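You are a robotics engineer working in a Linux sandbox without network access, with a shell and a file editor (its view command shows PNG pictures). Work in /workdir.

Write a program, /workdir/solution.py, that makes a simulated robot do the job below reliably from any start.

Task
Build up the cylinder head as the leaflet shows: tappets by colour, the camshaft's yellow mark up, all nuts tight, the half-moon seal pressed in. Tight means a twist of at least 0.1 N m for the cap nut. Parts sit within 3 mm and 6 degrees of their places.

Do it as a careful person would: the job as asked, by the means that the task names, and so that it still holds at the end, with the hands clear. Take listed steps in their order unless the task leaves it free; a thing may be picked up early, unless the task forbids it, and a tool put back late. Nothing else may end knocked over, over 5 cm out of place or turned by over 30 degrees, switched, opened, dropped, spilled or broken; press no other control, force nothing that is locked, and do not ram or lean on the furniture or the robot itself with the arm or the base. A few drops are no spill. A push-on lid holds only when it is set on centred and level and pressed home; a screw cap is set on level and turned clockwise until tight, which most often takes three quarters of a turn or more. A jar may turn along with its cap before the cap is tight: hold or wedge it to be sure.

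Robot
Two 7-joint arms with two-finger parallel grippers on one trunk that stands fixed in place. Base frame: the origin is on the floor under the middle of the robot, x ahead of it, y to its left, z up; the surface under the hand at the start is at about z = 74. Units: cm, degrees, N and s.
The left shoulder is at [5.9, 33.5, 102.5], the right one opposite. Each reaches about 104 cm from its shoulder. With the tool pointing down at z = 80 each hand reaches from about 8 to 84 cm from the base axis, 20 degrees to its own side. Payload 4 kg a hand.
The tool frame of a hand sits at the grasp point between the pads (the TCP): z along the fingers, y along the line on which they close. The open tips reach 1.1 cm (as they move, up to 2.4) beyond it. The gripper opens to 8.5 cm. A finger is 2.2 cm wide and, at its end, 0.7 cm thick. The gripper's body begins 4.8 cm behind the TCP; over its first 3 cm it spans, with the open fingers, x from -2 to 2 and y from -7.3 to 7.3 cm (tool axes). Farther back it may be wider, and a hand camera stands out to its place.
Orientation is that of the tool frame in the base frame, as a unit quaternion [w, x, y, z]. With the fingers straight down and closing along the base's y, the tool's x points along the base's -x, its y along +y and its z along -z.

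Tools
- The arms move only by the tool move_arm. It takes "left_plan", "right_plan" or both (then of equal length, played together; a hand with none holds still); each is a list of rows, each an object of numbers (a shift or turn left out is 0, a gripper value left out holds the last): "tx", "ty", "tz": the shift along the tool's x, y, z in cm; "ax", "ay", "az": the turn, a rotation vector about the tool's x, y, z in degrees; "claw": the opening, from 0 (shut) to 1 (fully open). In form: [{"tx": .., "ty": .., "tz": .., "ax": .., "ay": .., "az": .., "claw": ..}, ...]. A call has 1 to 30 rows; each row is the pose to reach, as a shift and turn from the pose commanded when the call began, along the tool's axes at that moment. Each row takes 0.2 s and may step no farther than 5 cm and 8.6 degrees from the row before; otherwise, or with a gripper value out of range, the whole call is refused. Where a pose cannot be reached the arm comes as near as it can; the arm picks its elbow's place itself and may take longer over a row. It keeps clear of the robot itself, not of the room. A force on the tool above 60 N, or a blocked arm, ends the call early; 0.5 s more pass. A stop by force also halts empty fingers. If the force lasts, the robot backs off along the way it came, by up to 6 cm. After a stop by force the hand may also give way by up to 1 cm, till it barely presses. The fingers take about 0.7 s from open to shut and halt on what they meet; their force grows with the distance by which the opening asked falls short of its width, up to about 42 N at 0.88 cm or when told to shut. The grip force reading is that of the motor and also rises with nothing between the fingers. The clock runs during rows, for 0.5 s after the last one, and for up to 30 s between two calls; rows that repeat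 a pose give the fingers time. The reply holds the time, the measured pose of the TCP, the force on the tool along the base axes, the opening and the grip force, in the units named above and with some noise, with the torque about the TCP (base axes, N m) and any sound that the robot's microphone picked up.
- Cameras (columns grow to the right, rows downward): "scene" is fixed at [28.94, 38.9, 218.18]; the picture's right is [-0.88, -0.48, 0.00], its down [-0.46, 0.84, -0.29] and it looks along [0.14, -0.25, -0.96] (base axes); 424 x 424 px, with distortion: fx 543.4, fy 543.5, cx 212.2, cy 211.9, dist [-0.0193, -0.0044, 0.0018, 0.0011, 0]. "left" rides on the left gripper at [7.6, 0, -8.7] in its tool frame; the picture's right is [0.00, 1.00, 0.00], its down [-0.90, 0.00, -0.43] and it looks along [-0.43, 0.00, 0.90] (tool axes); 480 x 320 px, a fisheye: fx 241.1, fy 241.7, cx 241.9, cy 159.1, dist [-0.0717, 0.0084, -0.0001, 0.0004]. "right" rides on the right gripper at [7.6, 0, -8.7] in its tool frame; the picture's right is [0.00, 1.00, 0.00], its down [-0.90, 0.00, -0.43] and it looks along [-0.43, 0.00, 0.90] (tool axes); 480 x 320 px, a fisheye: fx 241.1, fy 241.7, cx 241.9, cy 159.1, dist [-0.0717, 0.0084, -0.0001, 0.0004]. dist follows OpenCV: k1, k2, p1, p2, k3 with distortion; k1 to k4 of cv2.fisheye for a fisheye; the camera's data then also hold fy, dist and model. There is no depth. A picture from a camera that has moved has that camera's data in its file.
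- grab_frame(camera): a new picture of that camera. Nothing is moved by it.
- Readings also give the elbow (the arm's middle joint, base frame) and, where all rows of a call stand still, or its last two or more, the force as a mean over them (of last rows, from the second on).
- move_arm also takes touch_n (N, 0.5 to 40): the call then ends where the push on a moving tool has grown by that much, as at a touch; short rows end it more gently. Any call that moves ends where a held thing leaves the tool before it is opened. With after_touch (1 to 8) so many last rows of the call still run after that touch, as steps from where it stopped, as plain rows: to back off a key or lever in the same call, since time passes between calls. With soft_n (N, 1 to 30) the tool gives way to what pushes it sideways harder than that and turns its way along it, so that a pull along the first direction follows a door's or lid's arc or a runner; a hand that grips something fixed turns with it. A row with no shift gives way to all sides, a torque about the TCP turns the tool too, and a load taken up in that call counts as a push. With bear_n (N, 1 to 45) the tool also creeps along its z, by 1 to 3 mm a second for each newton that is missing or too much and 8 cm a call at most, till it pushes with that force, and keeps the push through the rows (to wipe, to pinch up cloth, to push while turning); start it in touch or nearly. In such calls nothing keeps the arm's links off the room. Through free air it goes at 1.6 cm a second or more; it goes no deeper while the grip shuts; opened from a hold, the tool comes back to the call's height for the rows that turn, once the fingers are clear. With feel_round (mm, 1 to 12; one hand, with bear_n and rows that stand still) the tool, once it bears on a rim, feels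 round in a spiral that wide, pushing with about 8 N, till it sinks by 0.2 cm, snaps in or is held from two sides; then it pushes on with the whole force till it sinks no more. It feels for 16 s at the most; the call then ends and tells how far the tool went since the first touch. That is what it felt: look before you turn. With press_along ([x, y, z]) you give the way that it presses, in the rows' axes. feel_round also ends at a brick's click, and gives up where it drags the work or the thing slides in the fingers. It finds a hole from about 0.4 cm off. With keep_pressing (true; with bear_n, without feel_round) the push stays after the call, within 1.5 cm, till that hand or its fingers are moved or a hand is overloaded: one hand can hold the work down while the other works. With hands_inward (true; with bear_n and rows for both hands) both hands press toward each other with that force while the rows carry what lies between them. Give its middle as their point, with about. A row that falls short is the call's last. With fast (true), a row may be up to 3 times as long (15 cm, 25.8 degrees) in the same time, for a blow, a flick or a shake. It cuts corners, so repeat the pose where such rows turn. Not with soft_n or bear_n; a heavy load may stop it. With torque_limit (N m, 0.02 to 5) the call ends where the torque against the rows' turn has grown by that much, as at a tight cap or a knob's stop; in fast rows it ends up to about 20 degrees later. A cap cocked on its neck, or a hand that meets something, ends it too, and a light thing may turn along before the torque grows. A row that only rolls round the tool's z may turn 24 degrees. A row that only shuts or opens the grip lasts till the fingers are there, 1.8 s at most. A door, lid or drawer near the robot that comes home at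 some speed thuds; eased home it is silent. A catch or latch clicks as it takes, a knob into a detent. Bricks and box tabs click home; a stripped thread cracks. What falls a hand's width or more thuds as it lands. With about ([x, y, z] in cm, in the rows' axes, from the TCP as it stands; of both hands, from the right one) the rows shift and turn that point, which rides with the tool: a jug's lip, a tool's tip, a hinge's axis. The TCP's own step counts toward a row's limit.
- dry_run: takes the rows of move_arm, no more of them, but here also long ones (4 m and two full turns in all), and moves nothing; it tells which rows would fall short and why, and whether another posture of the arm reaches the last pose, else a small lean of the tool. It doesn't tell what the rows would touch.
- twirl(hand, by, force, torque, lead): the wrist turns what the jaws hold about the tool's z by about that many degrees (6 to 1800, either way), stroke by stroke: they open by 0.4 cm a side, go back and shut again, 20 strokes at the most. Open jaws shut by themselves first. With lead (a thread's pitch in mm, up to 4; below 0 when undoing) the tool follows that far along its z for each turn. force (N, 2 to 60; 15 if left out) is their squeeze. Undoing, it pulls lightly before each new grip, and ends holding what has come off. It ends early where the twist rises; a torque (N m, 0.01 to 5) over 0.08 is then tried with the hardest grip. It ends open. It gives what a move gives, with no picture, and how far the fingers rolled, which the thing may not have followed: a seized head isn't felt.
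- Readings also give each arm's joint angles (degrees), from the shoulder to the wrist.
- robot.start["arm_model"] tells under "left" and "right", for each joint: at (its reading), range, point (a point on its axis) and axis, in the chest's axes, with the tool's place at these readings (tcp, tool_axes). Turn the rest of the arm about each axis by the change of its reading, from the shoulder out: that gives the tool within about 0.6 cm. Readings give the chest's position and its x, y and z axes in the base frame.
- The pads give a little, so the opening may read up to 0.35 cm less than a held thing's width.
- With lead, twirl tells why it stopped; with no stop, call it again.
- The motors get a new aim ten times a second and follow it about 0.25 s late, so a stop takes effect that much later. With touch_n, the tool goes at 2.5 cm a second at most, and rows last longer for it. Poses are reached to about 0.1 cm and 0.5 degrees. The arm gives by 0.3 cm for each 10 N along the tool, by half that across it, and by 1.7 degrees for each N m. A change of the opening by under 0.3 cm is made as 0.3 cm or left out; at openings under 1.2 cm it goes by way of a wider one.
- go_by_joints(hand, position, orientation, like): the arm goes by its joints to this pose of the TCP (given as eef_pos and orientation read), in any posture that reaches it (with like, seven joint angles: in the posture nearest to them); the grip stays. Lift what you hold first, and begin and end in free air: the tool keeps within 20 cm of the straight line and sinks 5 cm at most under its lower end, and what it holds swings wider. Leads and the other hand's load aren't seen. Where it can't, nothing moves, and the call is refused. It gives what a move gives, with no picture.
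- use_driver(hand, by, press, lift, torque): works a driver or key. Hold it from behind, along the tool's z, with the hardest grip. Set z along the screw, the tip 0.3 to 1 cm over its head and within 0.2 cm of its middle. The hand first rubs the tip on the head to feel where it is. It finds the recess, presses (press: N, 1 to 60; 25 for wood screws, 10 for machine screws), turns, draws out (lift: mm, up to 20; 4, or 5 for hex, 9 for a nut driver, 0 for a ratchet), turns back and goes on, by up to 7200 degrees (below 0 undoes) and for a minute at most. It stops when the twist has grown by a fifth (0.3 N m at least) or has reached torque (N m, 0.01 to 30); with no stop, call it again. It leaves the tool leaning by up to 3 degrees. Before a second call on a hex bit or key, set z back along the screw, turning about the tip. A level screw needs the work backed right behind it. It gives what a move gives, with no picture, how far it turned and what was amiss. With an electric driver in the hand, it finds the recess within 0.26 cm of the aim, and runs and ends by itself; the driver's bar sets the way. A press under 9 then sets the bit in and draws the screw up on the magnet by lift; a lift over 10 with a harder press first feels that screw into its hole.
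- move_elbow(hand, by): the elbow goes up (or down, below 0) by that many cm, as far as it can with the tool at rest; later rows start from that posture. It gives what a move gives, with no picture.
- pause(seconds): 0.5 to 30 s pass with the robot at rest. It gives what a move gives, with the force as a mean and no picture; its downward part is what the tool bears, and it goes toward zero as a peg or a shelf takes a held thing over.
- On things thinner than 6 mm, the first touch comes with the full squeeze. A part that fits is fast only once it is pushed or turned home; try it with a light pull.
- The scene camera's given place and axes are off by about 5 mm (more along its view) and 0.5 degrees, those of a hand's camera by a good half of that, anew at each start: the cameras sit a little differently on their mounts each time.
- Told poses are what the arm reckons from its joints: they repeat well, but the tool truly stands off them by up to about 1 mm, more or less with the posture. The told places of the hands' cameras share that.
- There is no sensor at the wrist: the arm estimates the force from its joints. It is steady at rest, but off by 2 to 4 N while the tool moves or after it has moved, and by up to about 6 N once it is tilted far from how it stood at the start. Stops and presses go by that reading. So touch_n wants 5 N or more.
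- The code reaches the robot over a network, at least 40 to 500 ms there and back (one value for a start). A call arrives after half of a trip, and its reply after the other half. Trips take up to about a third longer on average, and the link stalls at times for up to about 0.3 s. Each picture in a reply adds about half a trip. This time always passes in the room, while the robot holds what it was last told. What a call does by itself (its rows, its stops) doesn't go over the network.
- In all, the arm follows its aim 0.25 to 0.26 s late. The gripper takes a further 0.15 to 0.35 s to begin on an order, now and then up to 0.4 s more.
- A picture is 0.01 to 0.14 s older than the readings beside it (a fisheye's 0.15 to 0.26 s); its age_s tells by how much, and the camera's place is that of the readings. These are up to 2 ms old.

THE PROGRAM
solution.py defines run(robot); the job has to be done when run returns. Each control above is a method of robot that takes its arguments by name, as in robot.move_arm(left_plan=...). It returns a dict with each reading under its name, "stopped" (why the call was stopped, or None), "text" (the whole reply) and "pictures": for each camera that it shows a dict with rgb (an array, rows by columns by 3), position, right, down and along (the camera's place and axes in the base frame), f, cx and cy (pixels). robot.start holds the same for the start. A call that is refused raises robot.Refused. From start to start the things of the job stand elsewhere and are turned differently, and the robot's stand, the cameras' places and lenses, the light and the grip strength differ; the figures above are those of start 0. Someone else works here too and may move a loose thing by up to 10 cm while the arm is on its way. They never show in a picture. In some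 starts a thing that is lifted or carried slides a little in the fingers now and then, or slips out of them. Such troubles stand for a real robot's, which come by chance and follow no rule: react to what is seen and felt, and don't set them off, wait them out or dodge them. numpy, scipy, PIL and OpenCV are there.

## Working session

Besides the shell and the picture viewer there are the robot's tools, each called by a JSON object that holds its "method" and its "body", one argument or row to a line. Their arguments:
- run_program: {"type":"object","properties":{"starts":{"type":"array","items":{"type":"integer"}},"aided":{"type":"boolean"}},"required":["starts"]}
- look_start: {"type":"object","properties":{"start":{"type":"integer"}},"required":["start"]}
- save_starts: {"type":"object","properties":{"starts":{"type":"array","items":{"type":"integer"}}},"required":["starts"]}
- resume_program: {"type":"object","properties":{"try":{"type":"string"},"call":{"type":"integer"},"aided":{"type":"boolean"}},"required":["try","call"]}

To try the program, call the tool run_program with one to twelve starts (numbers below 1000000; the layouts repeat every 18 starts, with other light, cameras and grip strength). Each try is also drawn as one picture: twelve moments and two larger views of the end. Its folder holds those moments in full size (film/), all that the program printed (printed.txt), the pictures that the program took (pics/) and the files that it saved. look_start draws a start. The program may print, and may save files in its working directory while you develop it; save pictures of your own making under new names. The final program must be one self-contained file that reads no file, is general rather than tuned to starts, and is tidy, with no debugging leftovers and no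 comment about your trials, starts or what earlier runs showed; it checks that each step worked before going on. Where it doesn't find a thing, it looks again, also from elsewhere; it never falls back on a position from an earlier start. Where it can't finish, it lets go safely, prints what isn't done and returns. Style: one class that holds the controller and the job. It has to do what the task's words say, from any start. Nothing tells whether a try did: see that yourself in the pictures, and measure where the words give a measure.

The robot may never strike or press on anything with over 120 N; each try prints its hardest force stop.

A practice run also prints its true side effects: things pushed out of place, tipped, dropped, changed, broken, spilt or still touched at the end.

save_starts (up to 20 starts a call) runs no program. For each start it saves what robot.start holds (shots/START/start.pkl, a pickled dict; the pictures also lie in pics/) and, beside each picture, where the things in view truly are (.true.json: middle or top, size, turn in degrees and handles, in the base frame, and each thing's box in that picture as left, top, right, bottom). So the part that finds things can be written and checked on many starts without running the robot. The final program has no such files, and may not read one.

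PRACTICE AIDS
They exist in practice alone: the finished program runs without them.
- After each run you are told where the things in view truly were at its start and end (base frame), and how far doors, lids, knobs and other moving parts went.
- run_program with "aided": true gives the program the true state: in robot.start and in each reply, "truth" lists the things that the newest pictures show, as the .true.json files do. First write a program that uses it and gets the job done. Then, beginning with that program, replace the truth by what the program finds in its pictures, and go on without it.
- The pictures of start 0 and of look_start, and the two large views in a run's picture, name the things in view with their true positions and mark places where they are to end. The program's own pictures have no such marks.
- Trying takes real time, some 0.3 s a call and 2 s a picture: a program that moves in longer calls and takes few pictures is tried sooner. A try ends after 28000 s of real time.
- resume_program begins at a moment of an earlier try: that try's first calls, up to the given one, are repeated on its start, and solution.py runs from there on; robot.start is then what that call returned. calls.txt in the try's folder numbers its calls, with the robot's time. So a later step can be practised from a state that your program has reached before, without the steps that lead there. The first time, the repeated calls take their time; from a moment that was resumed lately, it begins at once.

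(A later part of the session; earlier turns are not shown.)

```bash
cd /workdir && cat p3_robot.py
```

```text
class Mishap(Exception):
    """A try at a step went wrong; it may be made again."""


class Trouble(Exception):
    """A step cannot be done."""


class HeadBuilder:
    """Controls both arms and builds up the cylinder head."""

    def __init__(self, robot):
        self.robot = robot
        self.reading = robot.start
        chest = np.array(robot.start["chest position"], float)
        self.shoulder = {hand: chest + robot.start["arm_model"][hand]["point"][1] for hand in HANDS}
        self.mount = {hand: np.zeros(6) for hand in HANDS}
        self.balance = {hand: colour_balance(robot.start["pictures"][hand]) for hand in HANDS}
        self.parked = set()
        self.head, self.head_for = None, {}
        self.bench, self.holders, self.leaflet = None, [], []
        self.loose, self.stuck, self.hints, self.held = [], [], [], None
        self.steps, self.snapped, self.shaft_at_first = leaflet_steps(), False, None

    # ------------------------------------------------------------ arms

    def pose(self, hand):
        w, x, y, z = self.reading[hand + "_orientation"]
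        return np.array(self.reading[hand + "_eef_pos"], float), Rotation.from_quat([x, y, z, w]).as_matrix()

    def opening(self, hand):
        return self.reading[hand + "_opening"]

    def outward(self, hand, point):
        return bearing(point - self.shoulder[hand])

    def wrist(self, point, axes):
        return point - WRIST_TO_TCP * axes[:, 2]

    def wrist_roll(self, hand, point, axes):
        """The roll that the wrist needs for a pose: 0 with the camera outward, 180 at the joint's limit."""
        return wrap(heading_and_swing(axes)[0] - self.outward(hand, self.wrist(point, axes)))

    def present_roll(self, hand):
        joint = -SIDE[hand] * self.reading[hand + "_joint angles"][6]
        return joint + wrap(self.wrist_roll(hand, *self.pose(hand)) - joint)

    def wrist_bend(self, hand, point, axes):
        """The angle between forearm and tool that a pose needs with the elbow up."""
        arm = self.wrist(point, axes) - self.shoulder[hand]
        length = np.clip(np.linalg.norm(arm), *ARM_REACH)
        bend = np.arccos((FOREARM ** 2 + length ** 2 - UPPER_ARM ** 2) / (2 * FOREARM * length))
        slope = np.arcsin(arm[2] / length) - bend
        return np.degrees(np.arccos((np.cos(slope) * unit(bearing(arm)) + np.sin(slope) * UP) @ axes[:, 2]))

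    def reachable(self, hand, point, axes, spare=0.):
        """Whether the arm can take a pose with its elbow up, clear of the trunk and with every joint within its range."""
        arm = self.wrist(point, axes) - self.shoulder[hand]
        return (ARM_REACH[0] + spare < np.linalg.norm(arm) < ARM_REACH[1] - spare and SIDE[hand] * bearing(arm) > -62
                and self.wrist_bend(hand, point, axes) < 110 and abs(self.wrist_roll(hand, point, axes)) < 165)

    def within_reach(self, hand, point, axes):
        """The point, drawn toward the shoulder if the arm is too short for it."""
        arm = self.wrist(point, axes) - self.shoulder[hand]
        excess = np.hypot(arm[0], arm[1]) - np.sqrt(ARM_REACH[1] ** 2 - arm[2] ** 2)
        return point - max(excess, 0) * unit(bearing(arm))

    def overhead(self, hand, point, axes):
        """The pose at travelling height over this one, with as much of its slant as the wrist allows there."""
        heading, swing = heading_and_swing(axes)
        for share in np.linspace(1, 0, 11):
            axes = turn(share * swing) @ tool_axes(heading)
            above = self.within_reach(hand, at_height(point, max(TRAVEL_Z, point[2])), axes)
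            if self.wrist_bend(hand, above, axes) < 112:
                break
        return above, axes

    def play(self, hand, poses, opening=None, **options):
        """Runs through poses given in the base frame, in as few calls as may be. Tells if something stopped the arm."""
        while poses:
            start, axes = self.pose(hand)
            rows = []
            for point, target in poses[:30]:
                swing = turn_of(axes.T @ target)
                if rows and np.linalg.norm(swing) > 160:
                    break
                row = dict(zip(("tx", "ty", "tz", "ax", "ay", "az"), np.r_[axes.T @ (point - start), swing].tolist()))
                if opening is not None:
                    row["claw"] = min(opening / FULL_OPENING, 1.)
                rows.append(row)
            self.reading = self.robot.move_arm(**{hand + "_plan": rows}, **options)
            self.snapped |= "snap" in str(self.reading.get("heard"))
            self.notice_loss()
            if "left the tool" in str(self.reading["stopped"]):
                poses = poses[len(rows) - 1:]
            elif self.reading["stopped"]:
                return True
            else:
                poses = poses[len(rows):]
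            if poses:
                poses = line(self.pose(hand), poses[0], 4.5)[:-1] + poses
        return False

    def notice_loss(self):
        """Notices from the fingers' opening that the held part has slipped out."""
        hold = self.held
        if hold and (self.opening(hold.hand) < hold.opening - .4 or "left the" in str(self.reading["stopped"])):
            self.lose(self.held_part())
            self.held = None
            raise Mishap(f"the {hold.part.kind} has slipped out of the fingers")

    def move(self, hand, point, axes=None, step=3., opening=None):
        start = self.pose(hand)
        if self.play(hand, line(start, (point, start[1] if axes is None else axes), step), opening):
            raise Mishap(f"a move of the {hand} arm was stopped: {self.reading['stopped']}")

    def feel(self, hand, point, axes=None, step=.25, force=7.):
        """Moves till the tool touches something. Tells if it did."""
        start = self.pose(hand)
        return self.play(hand, line(start, (point, start[1] if axes is None else axes), step), touch_n=force)

    def way_back(self, axes):
        """The way in which a hand leaves a place: along its fingers, or straight up with the camshaft."""
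        return UP if self.held and self.held.part.kind == "camshaft" else -axes[:, 2]

    def draw_back(self, hand, distance, step=2.):
        point, axes = self.pose(hand)
        self.move(hand, point + distance * self.way_back(axes), step=step)

    def set_jaws(self, hand, opening):
        self.play(hand, [self.pose(hand)], opening)

    def route(self, hand, point, axes, step, turn_step):
        """Up, across clear of the leaflet with the wrist turning the way that its joint allows, and down."""
        start, end = self.pose(hand), (point, axes)
        above_start, above_end = self.overhead(hand, *start), self.overhead(hand, *end)
        swept = wrap(self.outward(hand, point) - self.outward(hand, start[0]))
        wanted = self.wrist_roll(hand, *end) - self.present_roll(hand) + swept
        spin = wanted + wrap(heading_and_swing(axes)[0] - heading_and_swing(start[1])[0] - wanted)
        for bow in (0, 5, 10, 15, 20):
            across = line(above_start, above_end, step / (1 + bow / 10), turn_step, spin)
            bows = bow * np.sin(np.linspace(0, np.pi, len(across) + 1))[1:]
            across = [(self.within_reach(hand, p - b * unit(0), a), a) for (p, a), b in zip(across, bows)]
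            gaps = clearance(carried(gripper_points(FULL_OPENING), [above_start] + across), self.leaflet)
            if len(across) < 4 or gaps.min() >= min(3, gaps[0] - .5, gaps[-1] - .5):
                break
        up = line(start, above_start, 4.) + [above_start] if above_start[0][2] > start[0][2] + .3 else []
        down = [above_end] + line(above_end, end, 4.) if above_end[0][2] > point[2] + .3 else []
        return up + across + down

    def go(self, hand, point, axes, opening=None):
        brisk = self.held is None
        poses = self.route(hand, point, axes, *((8., 16.) if brisk else (3.5, 7.)))
        if self.play(hand, poses, opening, fast=brisk):
            raise Mishap(f"the {hand} arm was stopped on its way: {self.reading['stopped']}")

    def travel(self, hand, point, axes, opening=None, tolerance=1.5):
        """Takes a hand to a pose over the bench, with the other one out of its way."""
        self.park(HANDS[hand == "left"])
        if self.held is None and self.twisted(hand):
            self.park(hand)
        self.parked.discard(hand)
        self.go(hand, point, axes, opening)
        if abs(self.reading[hand + "_joint angles"][2]) > 45:
            self.reading = self.robot.move_elbow(hand=hand, by=20)
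        if np.linalg.norm(self.pose(hand)[0] - point) > tolerance:
            raise Mishap(f"the {hand} arm fell short")

    def twisted(self, hand):
        """Whether the arm has drifted far from its plain posture with the elbow up."""
        joints = self.reading[hand + "_joint angles"]
        return abs(joints[0] + SIDE[hand] * self.outward(hand, self.wrist(*self.pose(hand)))) > 85 or abs(joints[4]) > 120

    def park(self, hand):
        if hand in self.parked and not self.twisted(hand):
            return
        point, axes = np.array([38., 62 * SIDE[hand], 103.]), tool_axes(-20 * SIDE[hand])
        self.go(hand, point, axes)
        if self.twisted(hand):
            x, y, z, w = Rotation.from_matrix(axes).as_quat()
            self.reading = self.robot.go_by_joints(hand=hand, position=point.tolist(), orientation=[w, x, y, z],
                                                   like=[-42, 17, 0, 91, 0, 72, 62])
        self.parked.add(hand)

    # ------------------------------------------------------------ looking

    def look(self, hand):
        self.reading = self.robot.pause(seconds=.6)
        self.notice_loss()
        picture = self.robot.grab_frame(camera=hand)["pictures"][hand]
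        return make_view(picture, self.mount[hand], self.balance[hand])

    def viewpoint(self, hand, target, distance, heading, tilt):
        """A pose that aims the camera at a target, as near to this tilt and distance as the arm takes with ease."""
        best, least = None, np.inf
        obstacles = [b for b in self.solids() if b.point[2] > FLOOR_Z] if self.bench else []
        lowest = TABLE_Z + HOVER if self.bench else TRAVEL_Z - 2
        for slant, further, pull in product(range(-10, 56, 5), (0, 5, 10), (0, 5, 10, 20, -5, -10, -20)):
            cost = abs(slant - tilt) + 2 * further + 4 * abs(pull)
            axes = tool_axes(heading, slant)
            sight = axes @ turn([0, -CAMERA_TILT, 0]) @ UP
            point = target - (distance + further) * sight - axes @ CAMERA_IN_TOOL - pull * unit(self.outward(hand, target))
            arm = self.wrist(point, axes) - self.shoulder[hand]
            if cost < least and point[2] > lowest and np.hypot(arm[0], arm[1]) > 27 + .4 * arm[2] and self.reachable(hand, point, axes, 1.):
                if clearance(carried(gripper_points(FULL_OPENING), [(point, axes)]), obstacles)[0] > 3:
                    best, least = (point, axes), cost
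        return best

    def look_at(self, hand, target, distance, heading=None, tilt=CAMERA_TILT):
        """A view of a target, in a list that is empty if the arm can't get one."""
        pose = self.viewpoint(hand, target, distance, self.outward(hand, target) if heading is None else heading, tilt)
        if pose is None:
            return []
        self.travel(hand, *pose, FULL_OPENING, np.inf)
        return [self.look(hand)]

    def look_round(self, target, distance):
        """Slanting views of a place from all sides."""
        views = []
        for hand in sorted(HANDS, key=lambda hand: -SIDE[hand] * target[1]):
            for roll, tilt in ((135, -10), (70, -10), (0, -10), (0, 55), (-70, -10), (-135, -10)) if len(views) < 4 else ():
                views += self.look_at(hand, target, distance, self.outward(hand, target) + roll, tilt)
        return views

    def locate_head(self):
        views = [make_view(self.robot.start["pictures"][hand], balance=self.balance[hand]) for hand in HANDS]
        for hand, x, y in (("right", 55, -5), ("left", 55, 10), ("right", 45, -15), ("left", 65, 0), ("left", 45, 15), (None, 0, 0)):
            self.head = find_head(views)
            if self.head:
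                return
            views += self.look_at(hand, np.array([x, y, TABLE_Z]), 44) if hand else []
        raise Trouble("the head was not found")

    def overview(self, hand):
        """Views from high up of the hand's half of the bench."""
        side, views = SIDE[hand], []
        for u, v in ((6, -15), (4, 11), (23, 10), (42, 17), (45, -6), (25, -12)):
            target = on_head(self.head, u * side, v, TABLE_Z)
            views += self.look_at(hand, target, 42, self.outward(hand, target) + 15 * side)
        return views

    def calibrate(self, hand, views):
        """Learns how the hand's camera sits, and where this arm finds the head, from views of the dots."""
        side = SIDE[hand]
        stations = ((2, 25, 130, 0), (1, 25, 60, 0), (0, 27, 0, 25), (2, 25, -50, 0), (3, 25, -125, 0),
                    (0, 30, 90, 15), (0, 30, -90, 15), (5, 32, 20, 10), (-4, 28, 30, 20))
        sightings = [(view, see_dots(view, self.head)) for view in views]
        for count, (u, distance, roll, tilt) in enumerate(stations, 1):
            target = on_head(self.head, u * side, DOT_V, FLOOR_Z)
            for view in self.look_at(hand, target, distance, self.outward(hand, target) + roll * side, tilt):
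                sightings.append((view, see_dots(view, self.head)))
            if count >= 5 and sum(len(dots) >= 2 for _, dots in sightings[len(views):]) >= 5:
                mount, head, error = fit_mount(sightings, self.head)
                if error < .6:
                    self.mount[hand], self.head_for[hand], self.head = mount, head, head
                    return [remounted(view, mount) for view, _ in sightings]
        raise Trouble(f"the {hand} camera could not be calibrated")

    def survey(self):
        """Finds the head, what stands around it and the loose parts."""
        self.locate_head()
        views = [view for hand in ("right", "left") for view in self.calibrate(hand, self.overview(hand))]
        self.bench = map_bench(views)
        self.holders, self.leaflet = wooden_holders(self.bench), leaflet(self.bench, self.head)
        self.list_shaft([view for view in views if view.place[2] > TABLE_Z + 36])
        self.list_parts(views, SIZE)

    # ------------------------------------------------------------ keeping track of the parts

    def list_shaft(self, views):
        """Lists the camshaft, going first by the views that are aimed nearest to the head."""
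        views = sorted(views, key=lambda v: flat_distance(slide_to_height(v, v.place + v.axes[:, 2], TABLE_Z), self.head.origin))
        for count in (6, len(views)):
            shaft = find_shaft(views[:count])
            note("NOTE shaft", shaft)
            if shaft.score > .16:
                return self.loose.append(shaft)

    def list_parts(self, views, kinds):
        """Lists the small parts that stand on the bench. What only one view shows is kept as a hint."""
< truncated lines 283-347 >
...places + rise * UP, solids) for view in views], bool).reshape(len(views), len(places))

        def plausible(fit):
            middle = middle_of(fit)
            borne = np.linalg.norm(grounds - middle + rise * UP, axis=1).min() < .9
            return borne and clearance(middle[None], solids) > least_gap or np.linalg.norm(at_seats - middle, axis=1).min() < .6

        best, chosen = Record(score=FAINT), visible.sum(0) >= 2
        for propped in (False, True):
            fits = list(filter(plausible, fit_wire_frame(views, kind, places[chosen], visible[:, chosen], propped)))
            note("made out", place, len(views), [f for k, f in enumerate(fits) if all(flat_distance(middle_of(f), middle_of(g)) > 1 or angle_between(part_axes(f), part_axes(g)) > 60 for g in fits[:k])][:SHOW])
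            best = max([best] + fits, key=lambda fit: fit.score)
            chosen &= (places[:, 2] > TABLE_Z + rise + .5) & (np.linalg.norm((places - place)[:, :2], axis=1) < 10)
            if best.score > PLAIN and middle_of(best)[2] < TABLE_Z + rise + .3:
                break
        return best if best.score > FAINT else None

    def search(self, kind):
        """Follows the hints to missing parts. With none in sight then, it looks over the bench from above and at last from close by."""
        wanted = sum(seat.kind == kind and not seat.trouble for seat in self.seats(done=False))
        hints = [hint for hint in self.hints if hint.kind == kind]
        for hint in hints:
            if len(self.listed(kind)) < wanted and not hint.followed:
                self.comb(kind, [hint.point], PLAIN)
                hint.followed = True
        if not self.listed(kind):
            self.list_parts(self.overview("right") + self.overview("left"), [kind])
        if not self.listed(kind):
            grid = [on_head(self.head, u, v, 0) for u in range(-50, 51, 20) for v in (-16, 3, 22)]
            self.comb(kind, sorted(grid, key=lambda place: flat_distance(place, hints[0].point if hints else self.head.origin)), FAINT)

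    def comb(self, kind, places, least):
        """Examines one place after another till a part shows plainly, and lists the best find."""
        best = Record(score=least)
        for place in places:
            part = self.examine(kind, place, 14)
            if part and flat_distance(part.point, place) > 5:
                part = self.examine(kind, part.point, 4)
            best = part if part and part.score > best.score else best
            if best.score > PLAIN:
                break
        if best.score > least:
            for knocked_away in [part for part in self.loose if flat_distance(part.point, best.point) < 1.5 and part.kind in SIZE]:
                self.lose(knocked_away)
            best.failed = next((hint.failed for hint in self.hints if hint.kind == kind and flat_distance(hint.point, best.point) < 1), [])
            self.loose.append(best)

    def search_shaft(self):
        """Looks for the camshaft from above, and then from all sides where it was last."""
        if not self.listed("camshaft"):
            self.list_shaft(self.overview("right") + self.overview("left"))
        if not self.listed("camshaft"):
            place = next((hint.point for hint in self.hints if hint.kind == "camshaft"), self.head.origin)
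            self.list_shaft(self.look_round(at_height(place, REST_Z), 33))

    def shaft_in_saddles(self, hand, seat):
        """How far the camshaft is rolled and shifted in its saddles, taken as half a turn if its mark doesn't show; None if it isn't there."""
        shaft, views = self.part_at(seat, hand), []
        for turned in (0, 40, -40):
            target = shaft.point + 11 * unit(shaft.yaw)
            views += self.look_at(hand, target, 24, self.outward(hand, target) + turned)
            mark = fit_mark(views, shaft) if views else None
            note("mark", mark, views and fit_shaft(views, shaft, .3).score)
            if mark:
                return mark if abs(mark.roll) < 30 else Record(roll=mark.roll if mark.score > .1 else 180 * np.sign(mark.roll), shift=0.)
        return Record(roll=180., shift=0.) if views and fit_shaft(views, shaft, .3).score > .12 else None

    def examine(self, kind, place, radius):
        over_head = clearance(at_height(place, 0)[None], head_boxes(self.head)[:1]) < 0
        return self.make_out(self.look_round(at_height(place, (FLOOR_Z if over_head else TABLE_Z) + 1), 22), kind, place, radius)

    def find_again(self, view, part):
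        """Brings a standing part's place up to date from a view from above."""
        sights = [seen for seen in spot(view, plan_view(view, part.point, 6, 10), part.kind) if flat_distance(seen.point, part.point) < 1.5]
        below_top = .6 * UP * (part.kind == "nut")
        for seen in sights:
            exact = measure(view, changed(part, point=slide_to_height(view, seen.point, (part.point - below_top)[2]) + below_top, yaw=seen.yaw))
            if exact:
                part.point, part.yaw = exact.point, exact.yaw
                return
        self.lose(part)
        raise Mishap(f"the {part.kind} is no longer where it was seen")

    def examine_shaft(self, shaft):
        """Measures the loose camshaft's pose and, if its mark shows, as much of its roll as one grip can make up for."""
        hand, heading, along = nearer_hand(shaft.point), self.head.yaw + wrap(shaft.yaw + 90 - self.head.yaw, 180), shaft_axes(shaft)[0]
        aslant = self.look_at(hand, shaft.point - 3 * along, 27, heading, 0)
        views = self.look_at(hand, shaft.point + 11 * along, 26, heading) + self.look_at(hand, shaft.point - 2 * along, 27, heading)
        fit = views and climb_shaft([edge_map(view, "camshaft", .5) for view in views + aslant], shaft.point, along, (.3, .15, .07, .03))
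        note("NOTE close", fit)
        if not fit or fit.score < .23:
            self.lose(shaft)
            raise Mishap("the camshaft is no longer where it was seen")
        if abs(fit.point[2] - REST_Z) < .35 and abs(fit.pitch) < 1.5:
            fit = changed(fit, point=at_height(fit.point, REST_Z), pitch=0.)
        fit = fit_shaft(views, fit, .6)
        mark = fit_mark(views, fit)
        shaft.point, shaft.yaw, shaft.pitch = fit.point, fit.yaw, fit.pitch
        shaft.roll = float(np.clip(mark.roll, -12, 12)) if mark else 0.
        if mark and abs(mark.roll) < 30 and abs(mark.shift) < .3:
            shaft.point = shaft.point + mark.shift / 2 * along

    # ------------------------------------------------------------ planning

    def holders_around(self, part):
        """The wooden holders, as far as the gripper must keep off them when it takes this part."""
        raised = part.kind == "camshaft" or middle_of(part)[2] - extent(part)[2] / 2 > TABLE_Z + .5
        holders = [b for b in self.holders if clearance(at_height(part.point, TABLE_Z)[None], [b]) > (.5 if raised else -1.3)]
        if part.kind == "seal" and stands_upright(part) and len(holders) < len(self.holders):
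            holders.append(box(part.point - .1 * UP, part.yaw, 5.5, .4))
        return holders

    def best_grasp(self, hands, part, ways, obstacles, least_room):
        """The best of these grips that one of the hands can reach and see into with this much room to spare, or None."""
        near = [b for b in obstacles if clearance(part.point[None], [b]) < 28 and b.point[2] > part.point[2] - 4]
        tall = [b for b in near if b.point[2] > part.point[2] + 2]
        ends = [part.point + side * (STUD_V if part.kind == "cap" else 0) * unit(part.yaw) for side in (-1, 1)]
        poses = [grip_pose(part, grip) for grip in ways]
        fingers = np.array([carried(gripper_points(grip.gap)[:100], [pose])[0] for grip, pose in zip(ways, poses)]).reshape(-1, 100, 3)
        hopefuls, best = [], None
        for hand, (grip, (point, axes), room) in product(hands, zip(ways, poses, clearance(fingers, near))):
            if room > least_room:
                roll = abs(self.wrist_roll(hand, point, axes))
                cost = grip.cost + roll / 600 + .3 * (roll > 145) - .1 * SIDE[hand] * np.sign(point[1])
                cost += sum(max(1 - angle_between(axes, tried) / 45, 0) for tried in part.failed)
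                hopefuls.append(Record(hand=hand, part=part, grip=grip, room=min(room, AMPLE_ROOM), cost=cost))
        for grasp in sorted(hopefuls, key=lambda grasp: grasp.cost - grasp.room):
            if best and grasp.room - grasp.cost <= best.score:
                break
            point, axes = grip_pose(part, grasp.grip)
            needed = max(least_room, best.score + grasp.cost if best else least_room)
            for back in (0, 1.5, 3, 5, 8, HOVER):
                if grasp.room > needed:
                    placed = carried(gripper_points(grasp.grip.gap), [grip_pose(part, grasp.grip, back)])[0]
                    grasp.room = min(grasp.room, float(clearance(placed, near))) if placed[:, 2].min() > TABLE_Z + .05 else -1
            if grasp.room > needed and all(self.reachable(grasp.hand, point - back * axes[:, 2], axes, .5) for back in (0, HOVER)):
                camera = point + axes @ (CAMERA_IN_TOOL - 2 * UP)
                blind = clearance(np.vstack([np.linspace(end, camera, 12)[2:] for end in ends]), tall) < .7
                grasp.score = grasp.room - grasp.cost - .2 * blind
                if (part.examined or not blind) and (best is None or grasp.score > best.score):
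                    best = grasp
        return best

    def fitting_hands(self, seat):
        return [hand for hand in HANDS if self.reachable(hand, on_head(self.head, seat.u, seat.v, 93.), tool_axes(0), .8)]

    def best_drag(self, part, obstacles, least_room):
        """A way to slide a part with the finger tips to where it can be gripped with more room, or None."""
        outline = middle_of(part) + .85 * wire_frame(part.kind).edges[:, 0] @ part_axes(part).T
        ways, best = list(cramped_grips(part, leans=[0])), None
        for distance, direction in product((.7, 1.4, 2.1, 2.8), range(0, 360, 30)):
            shift = distance * unit(self.head.yaw + direction)
            if least_room < .6 and clearance(np.vstack([outline + shift / 2, outline + 1.1 * shift]), obstacles) > 0:
                onward = self.best_grasp(HANDS, changed(part, point=part.point + shift, failed=[]), ways, obstacles, least_room)
                swept = [changed(b, point=b.point - share * shift) for b in obstacles for share in (0, .5, 1)]
                drag = onward and self.best_grasp(HANDS, part, list(dragging_grips(part)), swept, .05)
                if drag:
                    best, least_room = changed(drag, shift=shift), onward.room + .1
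        return best

    def shaft_grasp(self, seat, shaft):
        """The best grasp with which to fit the camshaft or, if it has strayed, to put it back where it lay at first."""
        strayed = self.shaft_at_first and flat_distance(shaft.point, self.shaft_at_first.point) > 1
        ways, solids = [grip for grip in grips(shaft) if grip.fitting or strayed], self.solids(but=[shaft])
        for obstacles, least_room in ((solids + self.holders_around(shaft), .3), (solids, 0.)):
            grasp = self.best_grasp(self.fitting_hands(seat), changed(shaft, examined=True), ways, obstacles, least_room)
            if grasp:
                return changed(grasp, part=shaft, manner="direct" if grasp.grip.fitting else "indirect")
        self.lose(shaft)
        raise Mishap("no grip was found for the camshaft")

    def grasp_in_manner(self, manner, seat, part):
        hands, failures = self.fitting_hands(seat) if manner == "direct" else HANDS, len(part.failed)
        solids = self.solids(but=[part])
        obstacles = solids + self.holders_around(part)
        if manner == "direct" and stands_upright(part) and failures < 2:
            return self.best_grasp(hands, part, [grip for grip in grips(part) if grip.fitting], obstacles, .3)
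        if manner == "indirect" and failures < 3:
            return self.best_grasp(hands, part, grips(part), obstacles, .3)
        if not part.examined:
            return None
        if manner == "cramped":
            return self.best_grasp(hands, part, grips(part) + list(cramped_grips(part)), obstacles, .15 + .1 * min(failures, 3))
        if manner == "drag" and part.kind != "seal" and failures < 5:
            return self.best_drag(part, obstacles, .25 + .1 * min(failures, 3))
        if manner == "by feel":
            return self.best_grasp(hands, part, grips(part) + list(cramped_grips(part)), solids, -.2)

    def choose_grasp(self, seat, parts):
        """The best grasp that leads straight to the seat, or else the best with which to bring a part to a better place."""
        for manner in ("direct", "indirect", "cramped", "drag", "by feel"):
            options = list(filter(None, (self.grasp_in_manner(manner, seat, part) for part in parts)))
            if options:
                return changed(max(options, key=lambda option: option.score), manner=manner)
        if parts[0].examined:
            self.forget(parts[0])
            self.stuck.append(parts[0])
            raise Trouble(f"the {seat.name} can't be gripped where it lies")
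        self.lose(parts[0])
        raise Mishap(f"no grip was found for the {seat.name}")

    def choose_spot(self, hold, takers, avoid=()):
        """A pose in which to set the held part down on bare mat, from which one of the takers can go on with it; or None."""
        bench, kind, roll = self.bench, hold.part.kind, hold.grip.release
        bare = cv2.distanceTransform(bench.mat.astype(np.uint8), cv2.DIST_L2, 5) / bench.scale
        spots = bench.points[::4, ::4][bare[::4, ::4] > 3]
        spots = spots[head_coordinates(self.head, spots)[1] > -20]
        obstacles = self.solids() + self.holders
        room = clearance(spots[:, None], obstacles + [box(point, 0, 2, 2) for point in avoid])
        worth = np.minimum(room, 4 + SIZE[kind][0] / 2) - np.linalg.norm(spots - self.pose(hold.hand)[0], axis=1) / 40
        heading = heading_and_swing(turn([roll, 0, 0]) @ hold.grip.axes)[0]
        onward = [grip for grip in grips(new_part(kind, None, 0., roll)) if grip.fitting or not grip.square]
        for place in spots[np.argsort(-worth)]:
            near = [hand for hand in takers if self.reachable(hand, at_height(place, 88), tool_axes(self.outward(hand, place)), 1.5)]
            for wrist in (0, 45, -45, 90, -90, 135, -135) if near else ():
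                part = resting(kind, place, self.outward(hold.hand, place) + wrist - heading, roll)
                settled = part if is_fallen(part) else resting(kind, place, part.yaw)
                arriving = self.best_grasp([hold.hand], changed(part, point=part.point + UP), [hold.grip], obstacles, 1.)
                if arriving and self.best_grasp(near, settled, onward, obstacles, 1.):
                    return part
```

```bash
cd /workdir && cat p4_work.py
```

```text
    # ------------------------------------------------------------ picking up and setting down

    def approach(self, seat):
        """Brings a hand over a part for this seat, looks at the part and settles on a grasp."""
        parts = self.listed(seat.kind)
        if seat.kind == "camshaft":
            self.examine_shaft(parts[0])
            grasp = self.shaft_grasp(seat, parts[0])
        else:
            grasp = self.choose_grasp(seat, [part for part in parts if part.examined] or parts)
            if not grasp.part.examined:
                self.travel(grasp.hand, *grip_pose(grasp.part, grasp.grip, HOVER), FULL_OPENING)
                self.find_again(self.look(grasp.hand), grasp.part)
                grasp = self.choose_grasp(seat, [grasp.part])
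        point, axes = grip_pose(grasp.part, grasp.grip, HOVER)
        here, present = self.pose(grasp.hand)
        if np.linalg.norm(point - here) > 1 or angle_between(axes, present) > 8:
            self.travel(grasp.hand, point, axes, FULL_OPENING)
        return grasp

    def refine(self, view, part):
        """Takes an upright part's exact place from a view from just above it. Tells if it is there."""
        if part.kind == "camshaft":
            seen = fit_shaft([view], part, .6)
            seen = changed(seen, yaw=part.yaw) if seen.score > .15 else None
        else:
            seen = measure(view, part) if stands_upright(part) else None
        if seen is None or flat_distance(seen.point, part.point) > (.4 if part.examined else .8):
            return False
        part.point = seen.point
        if part.kind not in TAPPETS:
            part.yaw += wrap(seen.yaw - part.yaw, 60 if part.kind == "nut" else 180)
        return True

    def close_on(self, hand, part, grip):
        """Lowers the fingers round a part and shuts them. On the camshaft they are moved along till they miss the cams."""
        heavy = part.kind == "camshaft"
        self.move(hand, *grip_pose(part, grip, 4.5 if heavy else 2.8), step=2., opening=grip.gap)
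        if not self.refine(self.look(hand), part) and not part.examined:
            raise Mishap(f"the {part.kind} is not under the fingers")
        for shift in (0, -.2, .4, -.6) if heavy else (0,):
            part.point = part.point + shift * unit(part.yaw)
            self.move(hand, *grip_pose(part, grip, 3.5 if heavy else 1.8))
            point, axes = grip_pose(part, grip)
            if self.feel(hand, point, axes, .4, 8.) and np.linalg.norm(self.pose(hand)[0] - point) > .25:
                note("NOTE met", self.pose(hand)[0] - point)
                break
            self.set_jaws(hand, grip.width - .5 if part.kind == "seal" else 0.)
            view = self.look(hand)
            if grip.least < self.opening(hand) < grip.width + .15:
                return view
            note("NOTE opening", self.opening(hand), grip.width)
            self.set_jaws(hand, grip.gap + .5 * heavy)
        part.failed.append(axes)
        raise Mishap(f"the {part.kind} was not gripped squarely")

    def pick(self, grasp):
        hand, part, grip = grasp.hand, grasp.part, grasp.grip
        try:
            view = self.close_on(hand, part, grip)
        except Mishap:
            self.lose(part)
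            raise
        point, axes = self.pose(hand)
        offset = axes.T @ (part.point - point)
        offset[1] = -grip.axes[:, 1] @ grip.point
        self.forget(part)
        if part.kind == "camshaft" and not self.shaft_at_first:
            self.shaft_at_first = part
        self.held = Record(hand=hand, part=part, grip=grip, offset=offset, opening=self.opening(hand))
        seen = self.see_held(view) if grasp.manner == "direct" else None
        if seen and flat_distance(seen.point, part.point) < .4:
            self.held.offset = axes.T @ (seen.point - point)

    def drag(self, grasp):
        """Slides a part out of a corner with the shut fingers on its top."""
        hand, (point, axes) = grasp.hand, grip_pose(grasp.part, grasp.grip)
        grasp.part.failed.append(axes)
        self.lose(grasp.part)
        self.set_jaws(hand, 0.)
        self.move(hand, point + 2 * UP, axes, 2.)
        if self.feel(hand, point - .6 * UP, axes, .25, 6.) and self.pose(hand)[0][2] < point[2] + .3:
            start = self.pose(hand)
            self.play(hand, [start] * 3 + line(start, (start[0] + grasp.shift, axes), .2), bear_n=5)
        self.draw_back(hand, HOVER)

    def held_part(self):
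        """The held part as it should stand now."""
        point, axes = self.pose(self.held.hand)
        return changed(self.held.part, point=point + axes @ self.held.offset, yaw=bearing(axes @ self.held.grip.axes[0]))

    def see_held(self, view):
        part = self.held_part()
        if part.kind == "camshaft":
            return part
        seen = measure_held_nut(view, part) if part.kind == "nut" else measure(view, part)
        if seen and part.kind == "seal":
            closing = self.pose(self.held.hand)[1][:, 1]
            return changed(seen, point=seen.point - (seen.point - part.point) @ closing * closing)
        return seen

    def check_hold(self, view):
        """Makes sure that the part still sits in the hand as it was gripped."""
        hold = self.held
        seen = self.see_held(view)
        point, axes = self.pose(hold.hand)
        slide = axes.T @ (seen.point - point) - hold.offset if seen else None
        note("hold" if seen and np.linalg.norm(slide) < .15 else "HOLD", slide, self.opening(hold.hand) - hold.opening)
        if seen and np.linalg.norm(slide) > .22:
            raise Mishap(f"the {hold.part.kind} has slid in the fingers")
        if seen:
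            hold.offset = hold.offset + .7 * slide

    def let_go(self, margin=.7, distance=3.):
        hold, self.held = self.held, None
        self.set_jaws(hold.hand, min(hold.grip.width + margin, FULL_OPENING))
        self.draw_back(hold.hand, distance)

    def lower_to(self, part):
        """Takes the held part to this pose, till it touches. Tells if it got there."""
        hold = self.held
        point, axes = grip_pose(part, hold.grip)
        self.travel(hold.hand, point + HOVER * self.way_back(axes), axes)
        self.move(hold.hand, point + 5 * self.way_back(axes), axes, 2.)
        self.feel(hold.hand, point + .6 * UP, axes, .5) or self.feel(hold.hand, point - .6 * UP, axes, .2, 6.)
        return self.pose(hold.hand)[0][2] < point[2] + 1.

    def set_down(self, takers):
        """Stands the held part on a free spot of the bench, or else where it lay. The camshaft goes back to where it lay at first."""
        hold, taken = self.held, []
        if hold.part.kind == "camshaft":
            part = changed(self.shaft_at_first, roll=hold.grip.release, failed=[])
            self.lower_to(part)
        else:
            for _ in range(3):
                part = self.choose_spot(hold, takers, taken) or hold.part
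                if self.lower_to(part):
                    break
                taken.append(part.point)
                self.draw_back(hold.hand, 5.)
            if part is not hold.part:
                stands = changed(self.held_part(), roll=part.roll, pitch=0.)
                part = resting(part.kind, at_height(middle_of(stands), TABLE_Z), stands.yaw, part.roll if is_fallen(part) else 0.)
        if stands_upright(hold.part) and hold.grip.square:
            self.loose.append(part)
        else:
            self.lose(part)
        self.let_go(JAW_MARGIN + .6, HOVER)

    def sits_in(self, part, seat):
        return stands_upright(part) and flat_distance(part.point, self.part_at(seat).point) < .4 and part.point[2] < seat.rest + .3

    def bring(self, seat):
        """Ends with a hand holding a part in this seat. The part may have to be righted or passed to the other hand first."""
        for _ in range(7):
            if seat.kind == "camshaft":
                self.search_shaft()
            else:
                self.search(seat.kind)
            if not self.listed(seat.kind):
                raise Trouble("the part was not found")
            grasp = self.approach(seat)
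            if grasp.manner == "drag":
                self.drag(grasp)
                continue
            self.pick(grasp)
            if grasp.manner == "direct" and seat.kind != "camshaft" and self.sits_in(grasp.part, seat):
                return
            self.draw_back(grasp.hand, HOVER, 1.5)
            if grasp.manner == "direct":
                return self.insert(seat)
            self.set_down(self.fitting_hands(seat))
        raise Mishap(f"the {seat.name} could not be brought")

    # ------------------------------------------------------------ fitting

    def seat_place(self, hand, seat, view=None):
        """Where this arm finds a seat, corrected by the nearest dots in a view."""
        head = self.head_for[hand]
        place = on_head(head, seat.u, seat.v, seat.z)
        dots, total, weights = dot_places(head), np.zeros(3), .05
        for number, pixel in see_dots(view, head) if view else ():
            miss = slide_to_height(view, view.place + rays(view, pixel), FLOOR_Z) - dots[number]
            if np.linalg.norm(miss) < .4:
                weight = 1 / (1 + (flat_distance(dots[number], place) / 6) ** 2)
                total, weights = total + weight * miss, weights + weight
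        note("dots", total / weights, weights)
        return place + total / weights

    def fitting_axes(self, seat):
        """The tool's axes that bring the held part into line with its seat."""
        hold, yaw = self.held, self.head_for[self.held.hand].yaw
        outward = self.outward(hold.hand, on_head(self.head, seat.u, seat.v, 0))
        if seat.kind == "nut":
            return tool_axes(outward)
        heading = yaw + 90 if seat.kind in TAPPETS else yaw + (90 if seat.kind == "camshaft" else 0) + bearing(hold.grip.axes[:, 0])
        return tool_axes(outward + wrap(heading - outward, 360 if seat.kind == "camshaft" else 180))

    def insert(self, seat):
        """Lowers the held part into or onto its seat till it touches there. Where it catches, it is tried a little to either side."""
        hold = self.held
        hand, axes, heavy = hold.hand, self.fitting_axes(seat), seat.kind == "camshaft"
        over_studs = STUD_Z + 1.2 + (FLANGE_RADIUS if heavy else SIZE[seat.kind][2])

        def tool_at(z):
            return at_height(place, z) - axes @ hold.offset

        def aim():
            view = self.look(hand)
            self.check_hold(view)
            return self.seat_place(hand, seat, view)

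        def is_down():
            return self.held_part().point[2] < seat.rest + (.85 if heavy else .25)

        place, self.snapped = self.seat_place(hand, seat), False
        self.travel(hand, tool_at(over_studs), axes)
        place = aim()
        self.move(hand, tool_at(over_studs - .4), axes)
        for shift in np.outer((0, .13, -.13, .26, -.26), axes[:, 0]):
            if not self.feel(hand, tool_at(seat.entry + .4) + shift, axes, .5):
                place = aim()
                self.move(hand, tool_at(seat.entry + .25) + shift, axes)
                self.feel(hand, tool_at(seat.rest - .35) + shift, axes, .2)
                if not is_down() and seat.kind != "seal":
                    self.play(hand, [self.pose(hand)] * 2, bear_n=8, feel_round=3)
                    note("blocked, felt round")
                note("in", self.held_part().point - at_height(place, seat.rest), self.reading[hand + "_force"])
                if is_down():
                    return self.move(hand, tool_at(max(seat.rest, self.held_part().point[2] - .2)), axes) if heavy else None
            note("blocked", self.held_part().point - place, self.reading[hand + "_force"])
            self.draw_back(hand, 1.)
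        raise Mishap(f"the {seat.name} did not go into its place")

    def tighten(self, hand, seat):
        """Runs the held nut down its stud till the twist has risen to each of the marks. A nut that binds at once is eased back."""
        lowest = self.pose(hand)[0][2] - (self.held_part().point[2] - seat.z)
        self.held, stops, eased = None, 0, False
        if TWIRL < 500:
            self.reading = self.robot.twirl(hand=hand, by=TWIRL, force=25, torque=.15, lead=1.25); return
        for _ in range(9):
            to_go = self.pose(hand)[0][2] - lowest
            self.reading = self.robot.twirl(hand=hand, by=180 if stops else 900, force=25, torque=NUT_TORQUES[stops],
                                            lead=NUT_PITCH if to_go > 0 else .1)
            note("twirl", self.reading["stopped"], self.pose(hand)[0][2] - lowest, self.reading["fingers rolled"], self.opening(hand))
            stops = stops + 1 if "torque asked" in str(self.reading["stopped"]) else 0
            if stops and not eased and self.pose(hand)[0][2] > lowest + .45:
                self.reading = self.robot.twirl(hand=hand, by=-120, force=25)
                stops, eased = 0, True
            if stops == len(NUT_TORQUES):
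                return
        self.lose(self.part_at(seat))
        raise Mishap(f"{seat.name} did not become tight")

    def press_seal(self, hand, seat):
        """Levels the seal gently with a finger on each end. Only once it lies low is it pressed hard, till it snaps home."""
        axes, place = self.pose(hand)[1], self.seat_place(hand, seat)

        def press(opening, force, shifts=(0,) * 8):
            home = place + tip_reach(opening) * UP
            self.set_jaws(hand, opening)
            self.feel(hand, home - .2 * UP, axes, .25, 6.)
            touch = self.pose(hand)[0] - home
            self.play(hand, [(self.pose(hand)[0] + shift * axes[:, 0], axes) for shift in shifts], bear_n=force)
            height = self.pose(hand)[0][2] - home[2]
            note("seal", force, touch, height, self.reading[hand + "_force"], self.reading.get("heard"))
            self.draw_back(hand, 2.5)
            return height

        if any(press(2.4, force, shifts) < .25 for force, shifts in ((8, (0,) * 5), (10, 2 * WIGGLE), (15, 3 * WIGGLE))):
            for force in (25, 35, 44, 45):
                if press(1.3, force) < .12 and (self.snapped or force == 45):
                    return
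        self.lose(self.part_at(seat))
        raise Mishap("the seal did not go home")

    def turn_shaft(self, hand, seat, error):
        """Turns the camshaft in its saddles by its flange, as far as the arm allows, with that end raised so that the cams pass."""
        shaft = changed(self.part_at(seat, hand), examined=True)
        heading = 180 * (wrap(shaft.yaw - self.outward(hand, shaft.point)) > 90)

        def grip(lean, shift=0.):
            return shaft_grip(SHAFT_MARK + .75 + shift, FLANGE_RADIUS, heading, lean)

        def pose(lean, shift, lift, back=0.):
            return grip_pose(changed(shaft, point=shaft.point + lift * UP), grip(lean, shift), back)

        leans = [lean for lean in range(-45, 46, 5) if self.best_grasp([hand], shaft, [grip(lean)], self.solids(), .45)]
        if not leans:
            raise Mishap("the camshaft's flange can't be reached")
        first, last = np.clip(np.mean(leans) + error.roll * np.array([.5, -.5]), min(leans), max(leans))
        self.travel(hand, *pose(first, error.shift, .25, HOVER), 2 * FLANGE_RADIUS + 2)
        self.move(hand, *pose(first, error.shift, .25, 4.5), step=2.)
        if not self.feel(hand, *pose(first, error.shift, .25), .4, 8.):
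            self.set_jaws(hand, 0.)
        if abs(self.opening(hand) - 2 * FLANGE_RADIUS) > .4:
            raise Mishap("the fingers did not get round the camshaft's flange")
        arc = [pose(lean, shift, .7) for lean, shift in np.linspace((first, error.shift), (last, 0), 3 + int(abs(last - first) / 5))]
        self.play(hand, arc + [pose(last, 0., .25)])
        note("NOTE turned", leans[0], leans[-1], first, last, self.opening(hand), self.reading[hand + "_force"], self.reading["stopped"])
        self.set_jaws(hand, 2 * FLANGE_RADIUS + 2)
        self.draw_back(hand, 5.)

    def true_up_shaft(self, hand, seat):
        """Looks at the camshaft and turns it till it lies in its saddles with the mark up."""
        for _ in range(8):
            error = self.shaft_in_saddles(hand, seat)
            if error is None:
                break
            if abs(error.roll) <= 3 and abs(error.shift) < .25:
                return
            hand = nearer_hand(on_head(self.head, seat.u + SHAFT_MARK, 0, 0))
            self.turn_shaft(hand, seat, error)
        self.lose(self.part_at(seat))
        raise Mishap("the camshaft does not lie as it should")

    def leave_seated(self, seat):
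        """Lets go of a tappet or cap and makes sure that it stays in its seat: by eye, or by touch if that leaves a doubt."""
        hold, pose = self.held, self.pose(self.held.hand)
        hand, part = hold.hand, changed(self.part_at(seat), point=self.seat_place(hold.hand, seat))
        self.let_go()
        plainness = how_plain(self.look(hand), part)
        note("seated" if plainness > FAINT else "NOTE seated", seat.kind, plainness)
        if plainness < FAINT:
            self.feel(hand, *pose)
            self.held = hold
            self.set_jaws(hand, 0.)
            self.let_go()

    def fit(self, seat):
        self.bring(seat)
        hand = self.held.hand
        if seat.kind == "nut":
            self.tighten(hand, seat)
            self.draw_back(hand, 3.)
        elif seat.kind == "camshaft":
            self.let_go()
            self.true_up_shaft(hand, seat)
        elif seat.kind == "seal":
            self.let_go()
            self.press_seal(hand, seat)
        else:
            self.leave_seated(seat)

    # ------------------------------------------------------------ the job

    def recover(self):
        """Brings the hands into a safe state after a mishap: clear of the work and empty."""
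        for hand in set(HANDS) - self.parked:
            if self.held is None:
                self.set_jaws(hand, min(self.opening(hand) + .5, FULL_OPENING))
            if self.pose(hand)[0][2] < 88:
                self.draw_back(hand, HOVER)
        if self.held:
            self.set_down(HANDS)

    def persist(self, action, tries):
        """Does something, and after a mishap anew. Returns why it failed in the end, or None."""
        for attempt in range(tries):
            try:
                if attempt:
                    self.recover()
                return action()
            except (Mishap, self.robot.Refused) as mishap:
                note("MISHAP", mishap)
                reason = str(mishap)
            except Trouble as trouble:
                note("MISHAP TROUBLE", trouble)
                return str(trouble)
        return reason

    def assemble(self):
        """Takes the leaflet's steps in order, and none before the one ahead of it is complete."""
        for step in self.steps:
            for seat in sorted(step, key=lambda seat: len(self.fitting_hands(seat))):
                seat.trouble = self.persist(lambda: self.fit(seat), 12)
                seat.done = not seat.trouble
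                if seat.trouble:
                    self.persist(self.recover, 2)
            if GATE and not all(seat.done for seat in step):
                return

    def build(self):
        try:
            trouble = self.persist(self.survey, 2)
            if trouble:
                print(f"The job could not be begun: {trouble}.")
            else:
                self.assemble()
        finally:
            if self.seats(done=False):
                self.persist(self.recover, 2)
            for hand in HANDS:
                self.persist(lambda: self.park(hand), 2)
            for seat in self.seats(done=False):
                print(f"Not done: {seat.name} ({seat.trouble or 'not begun'}).")
```

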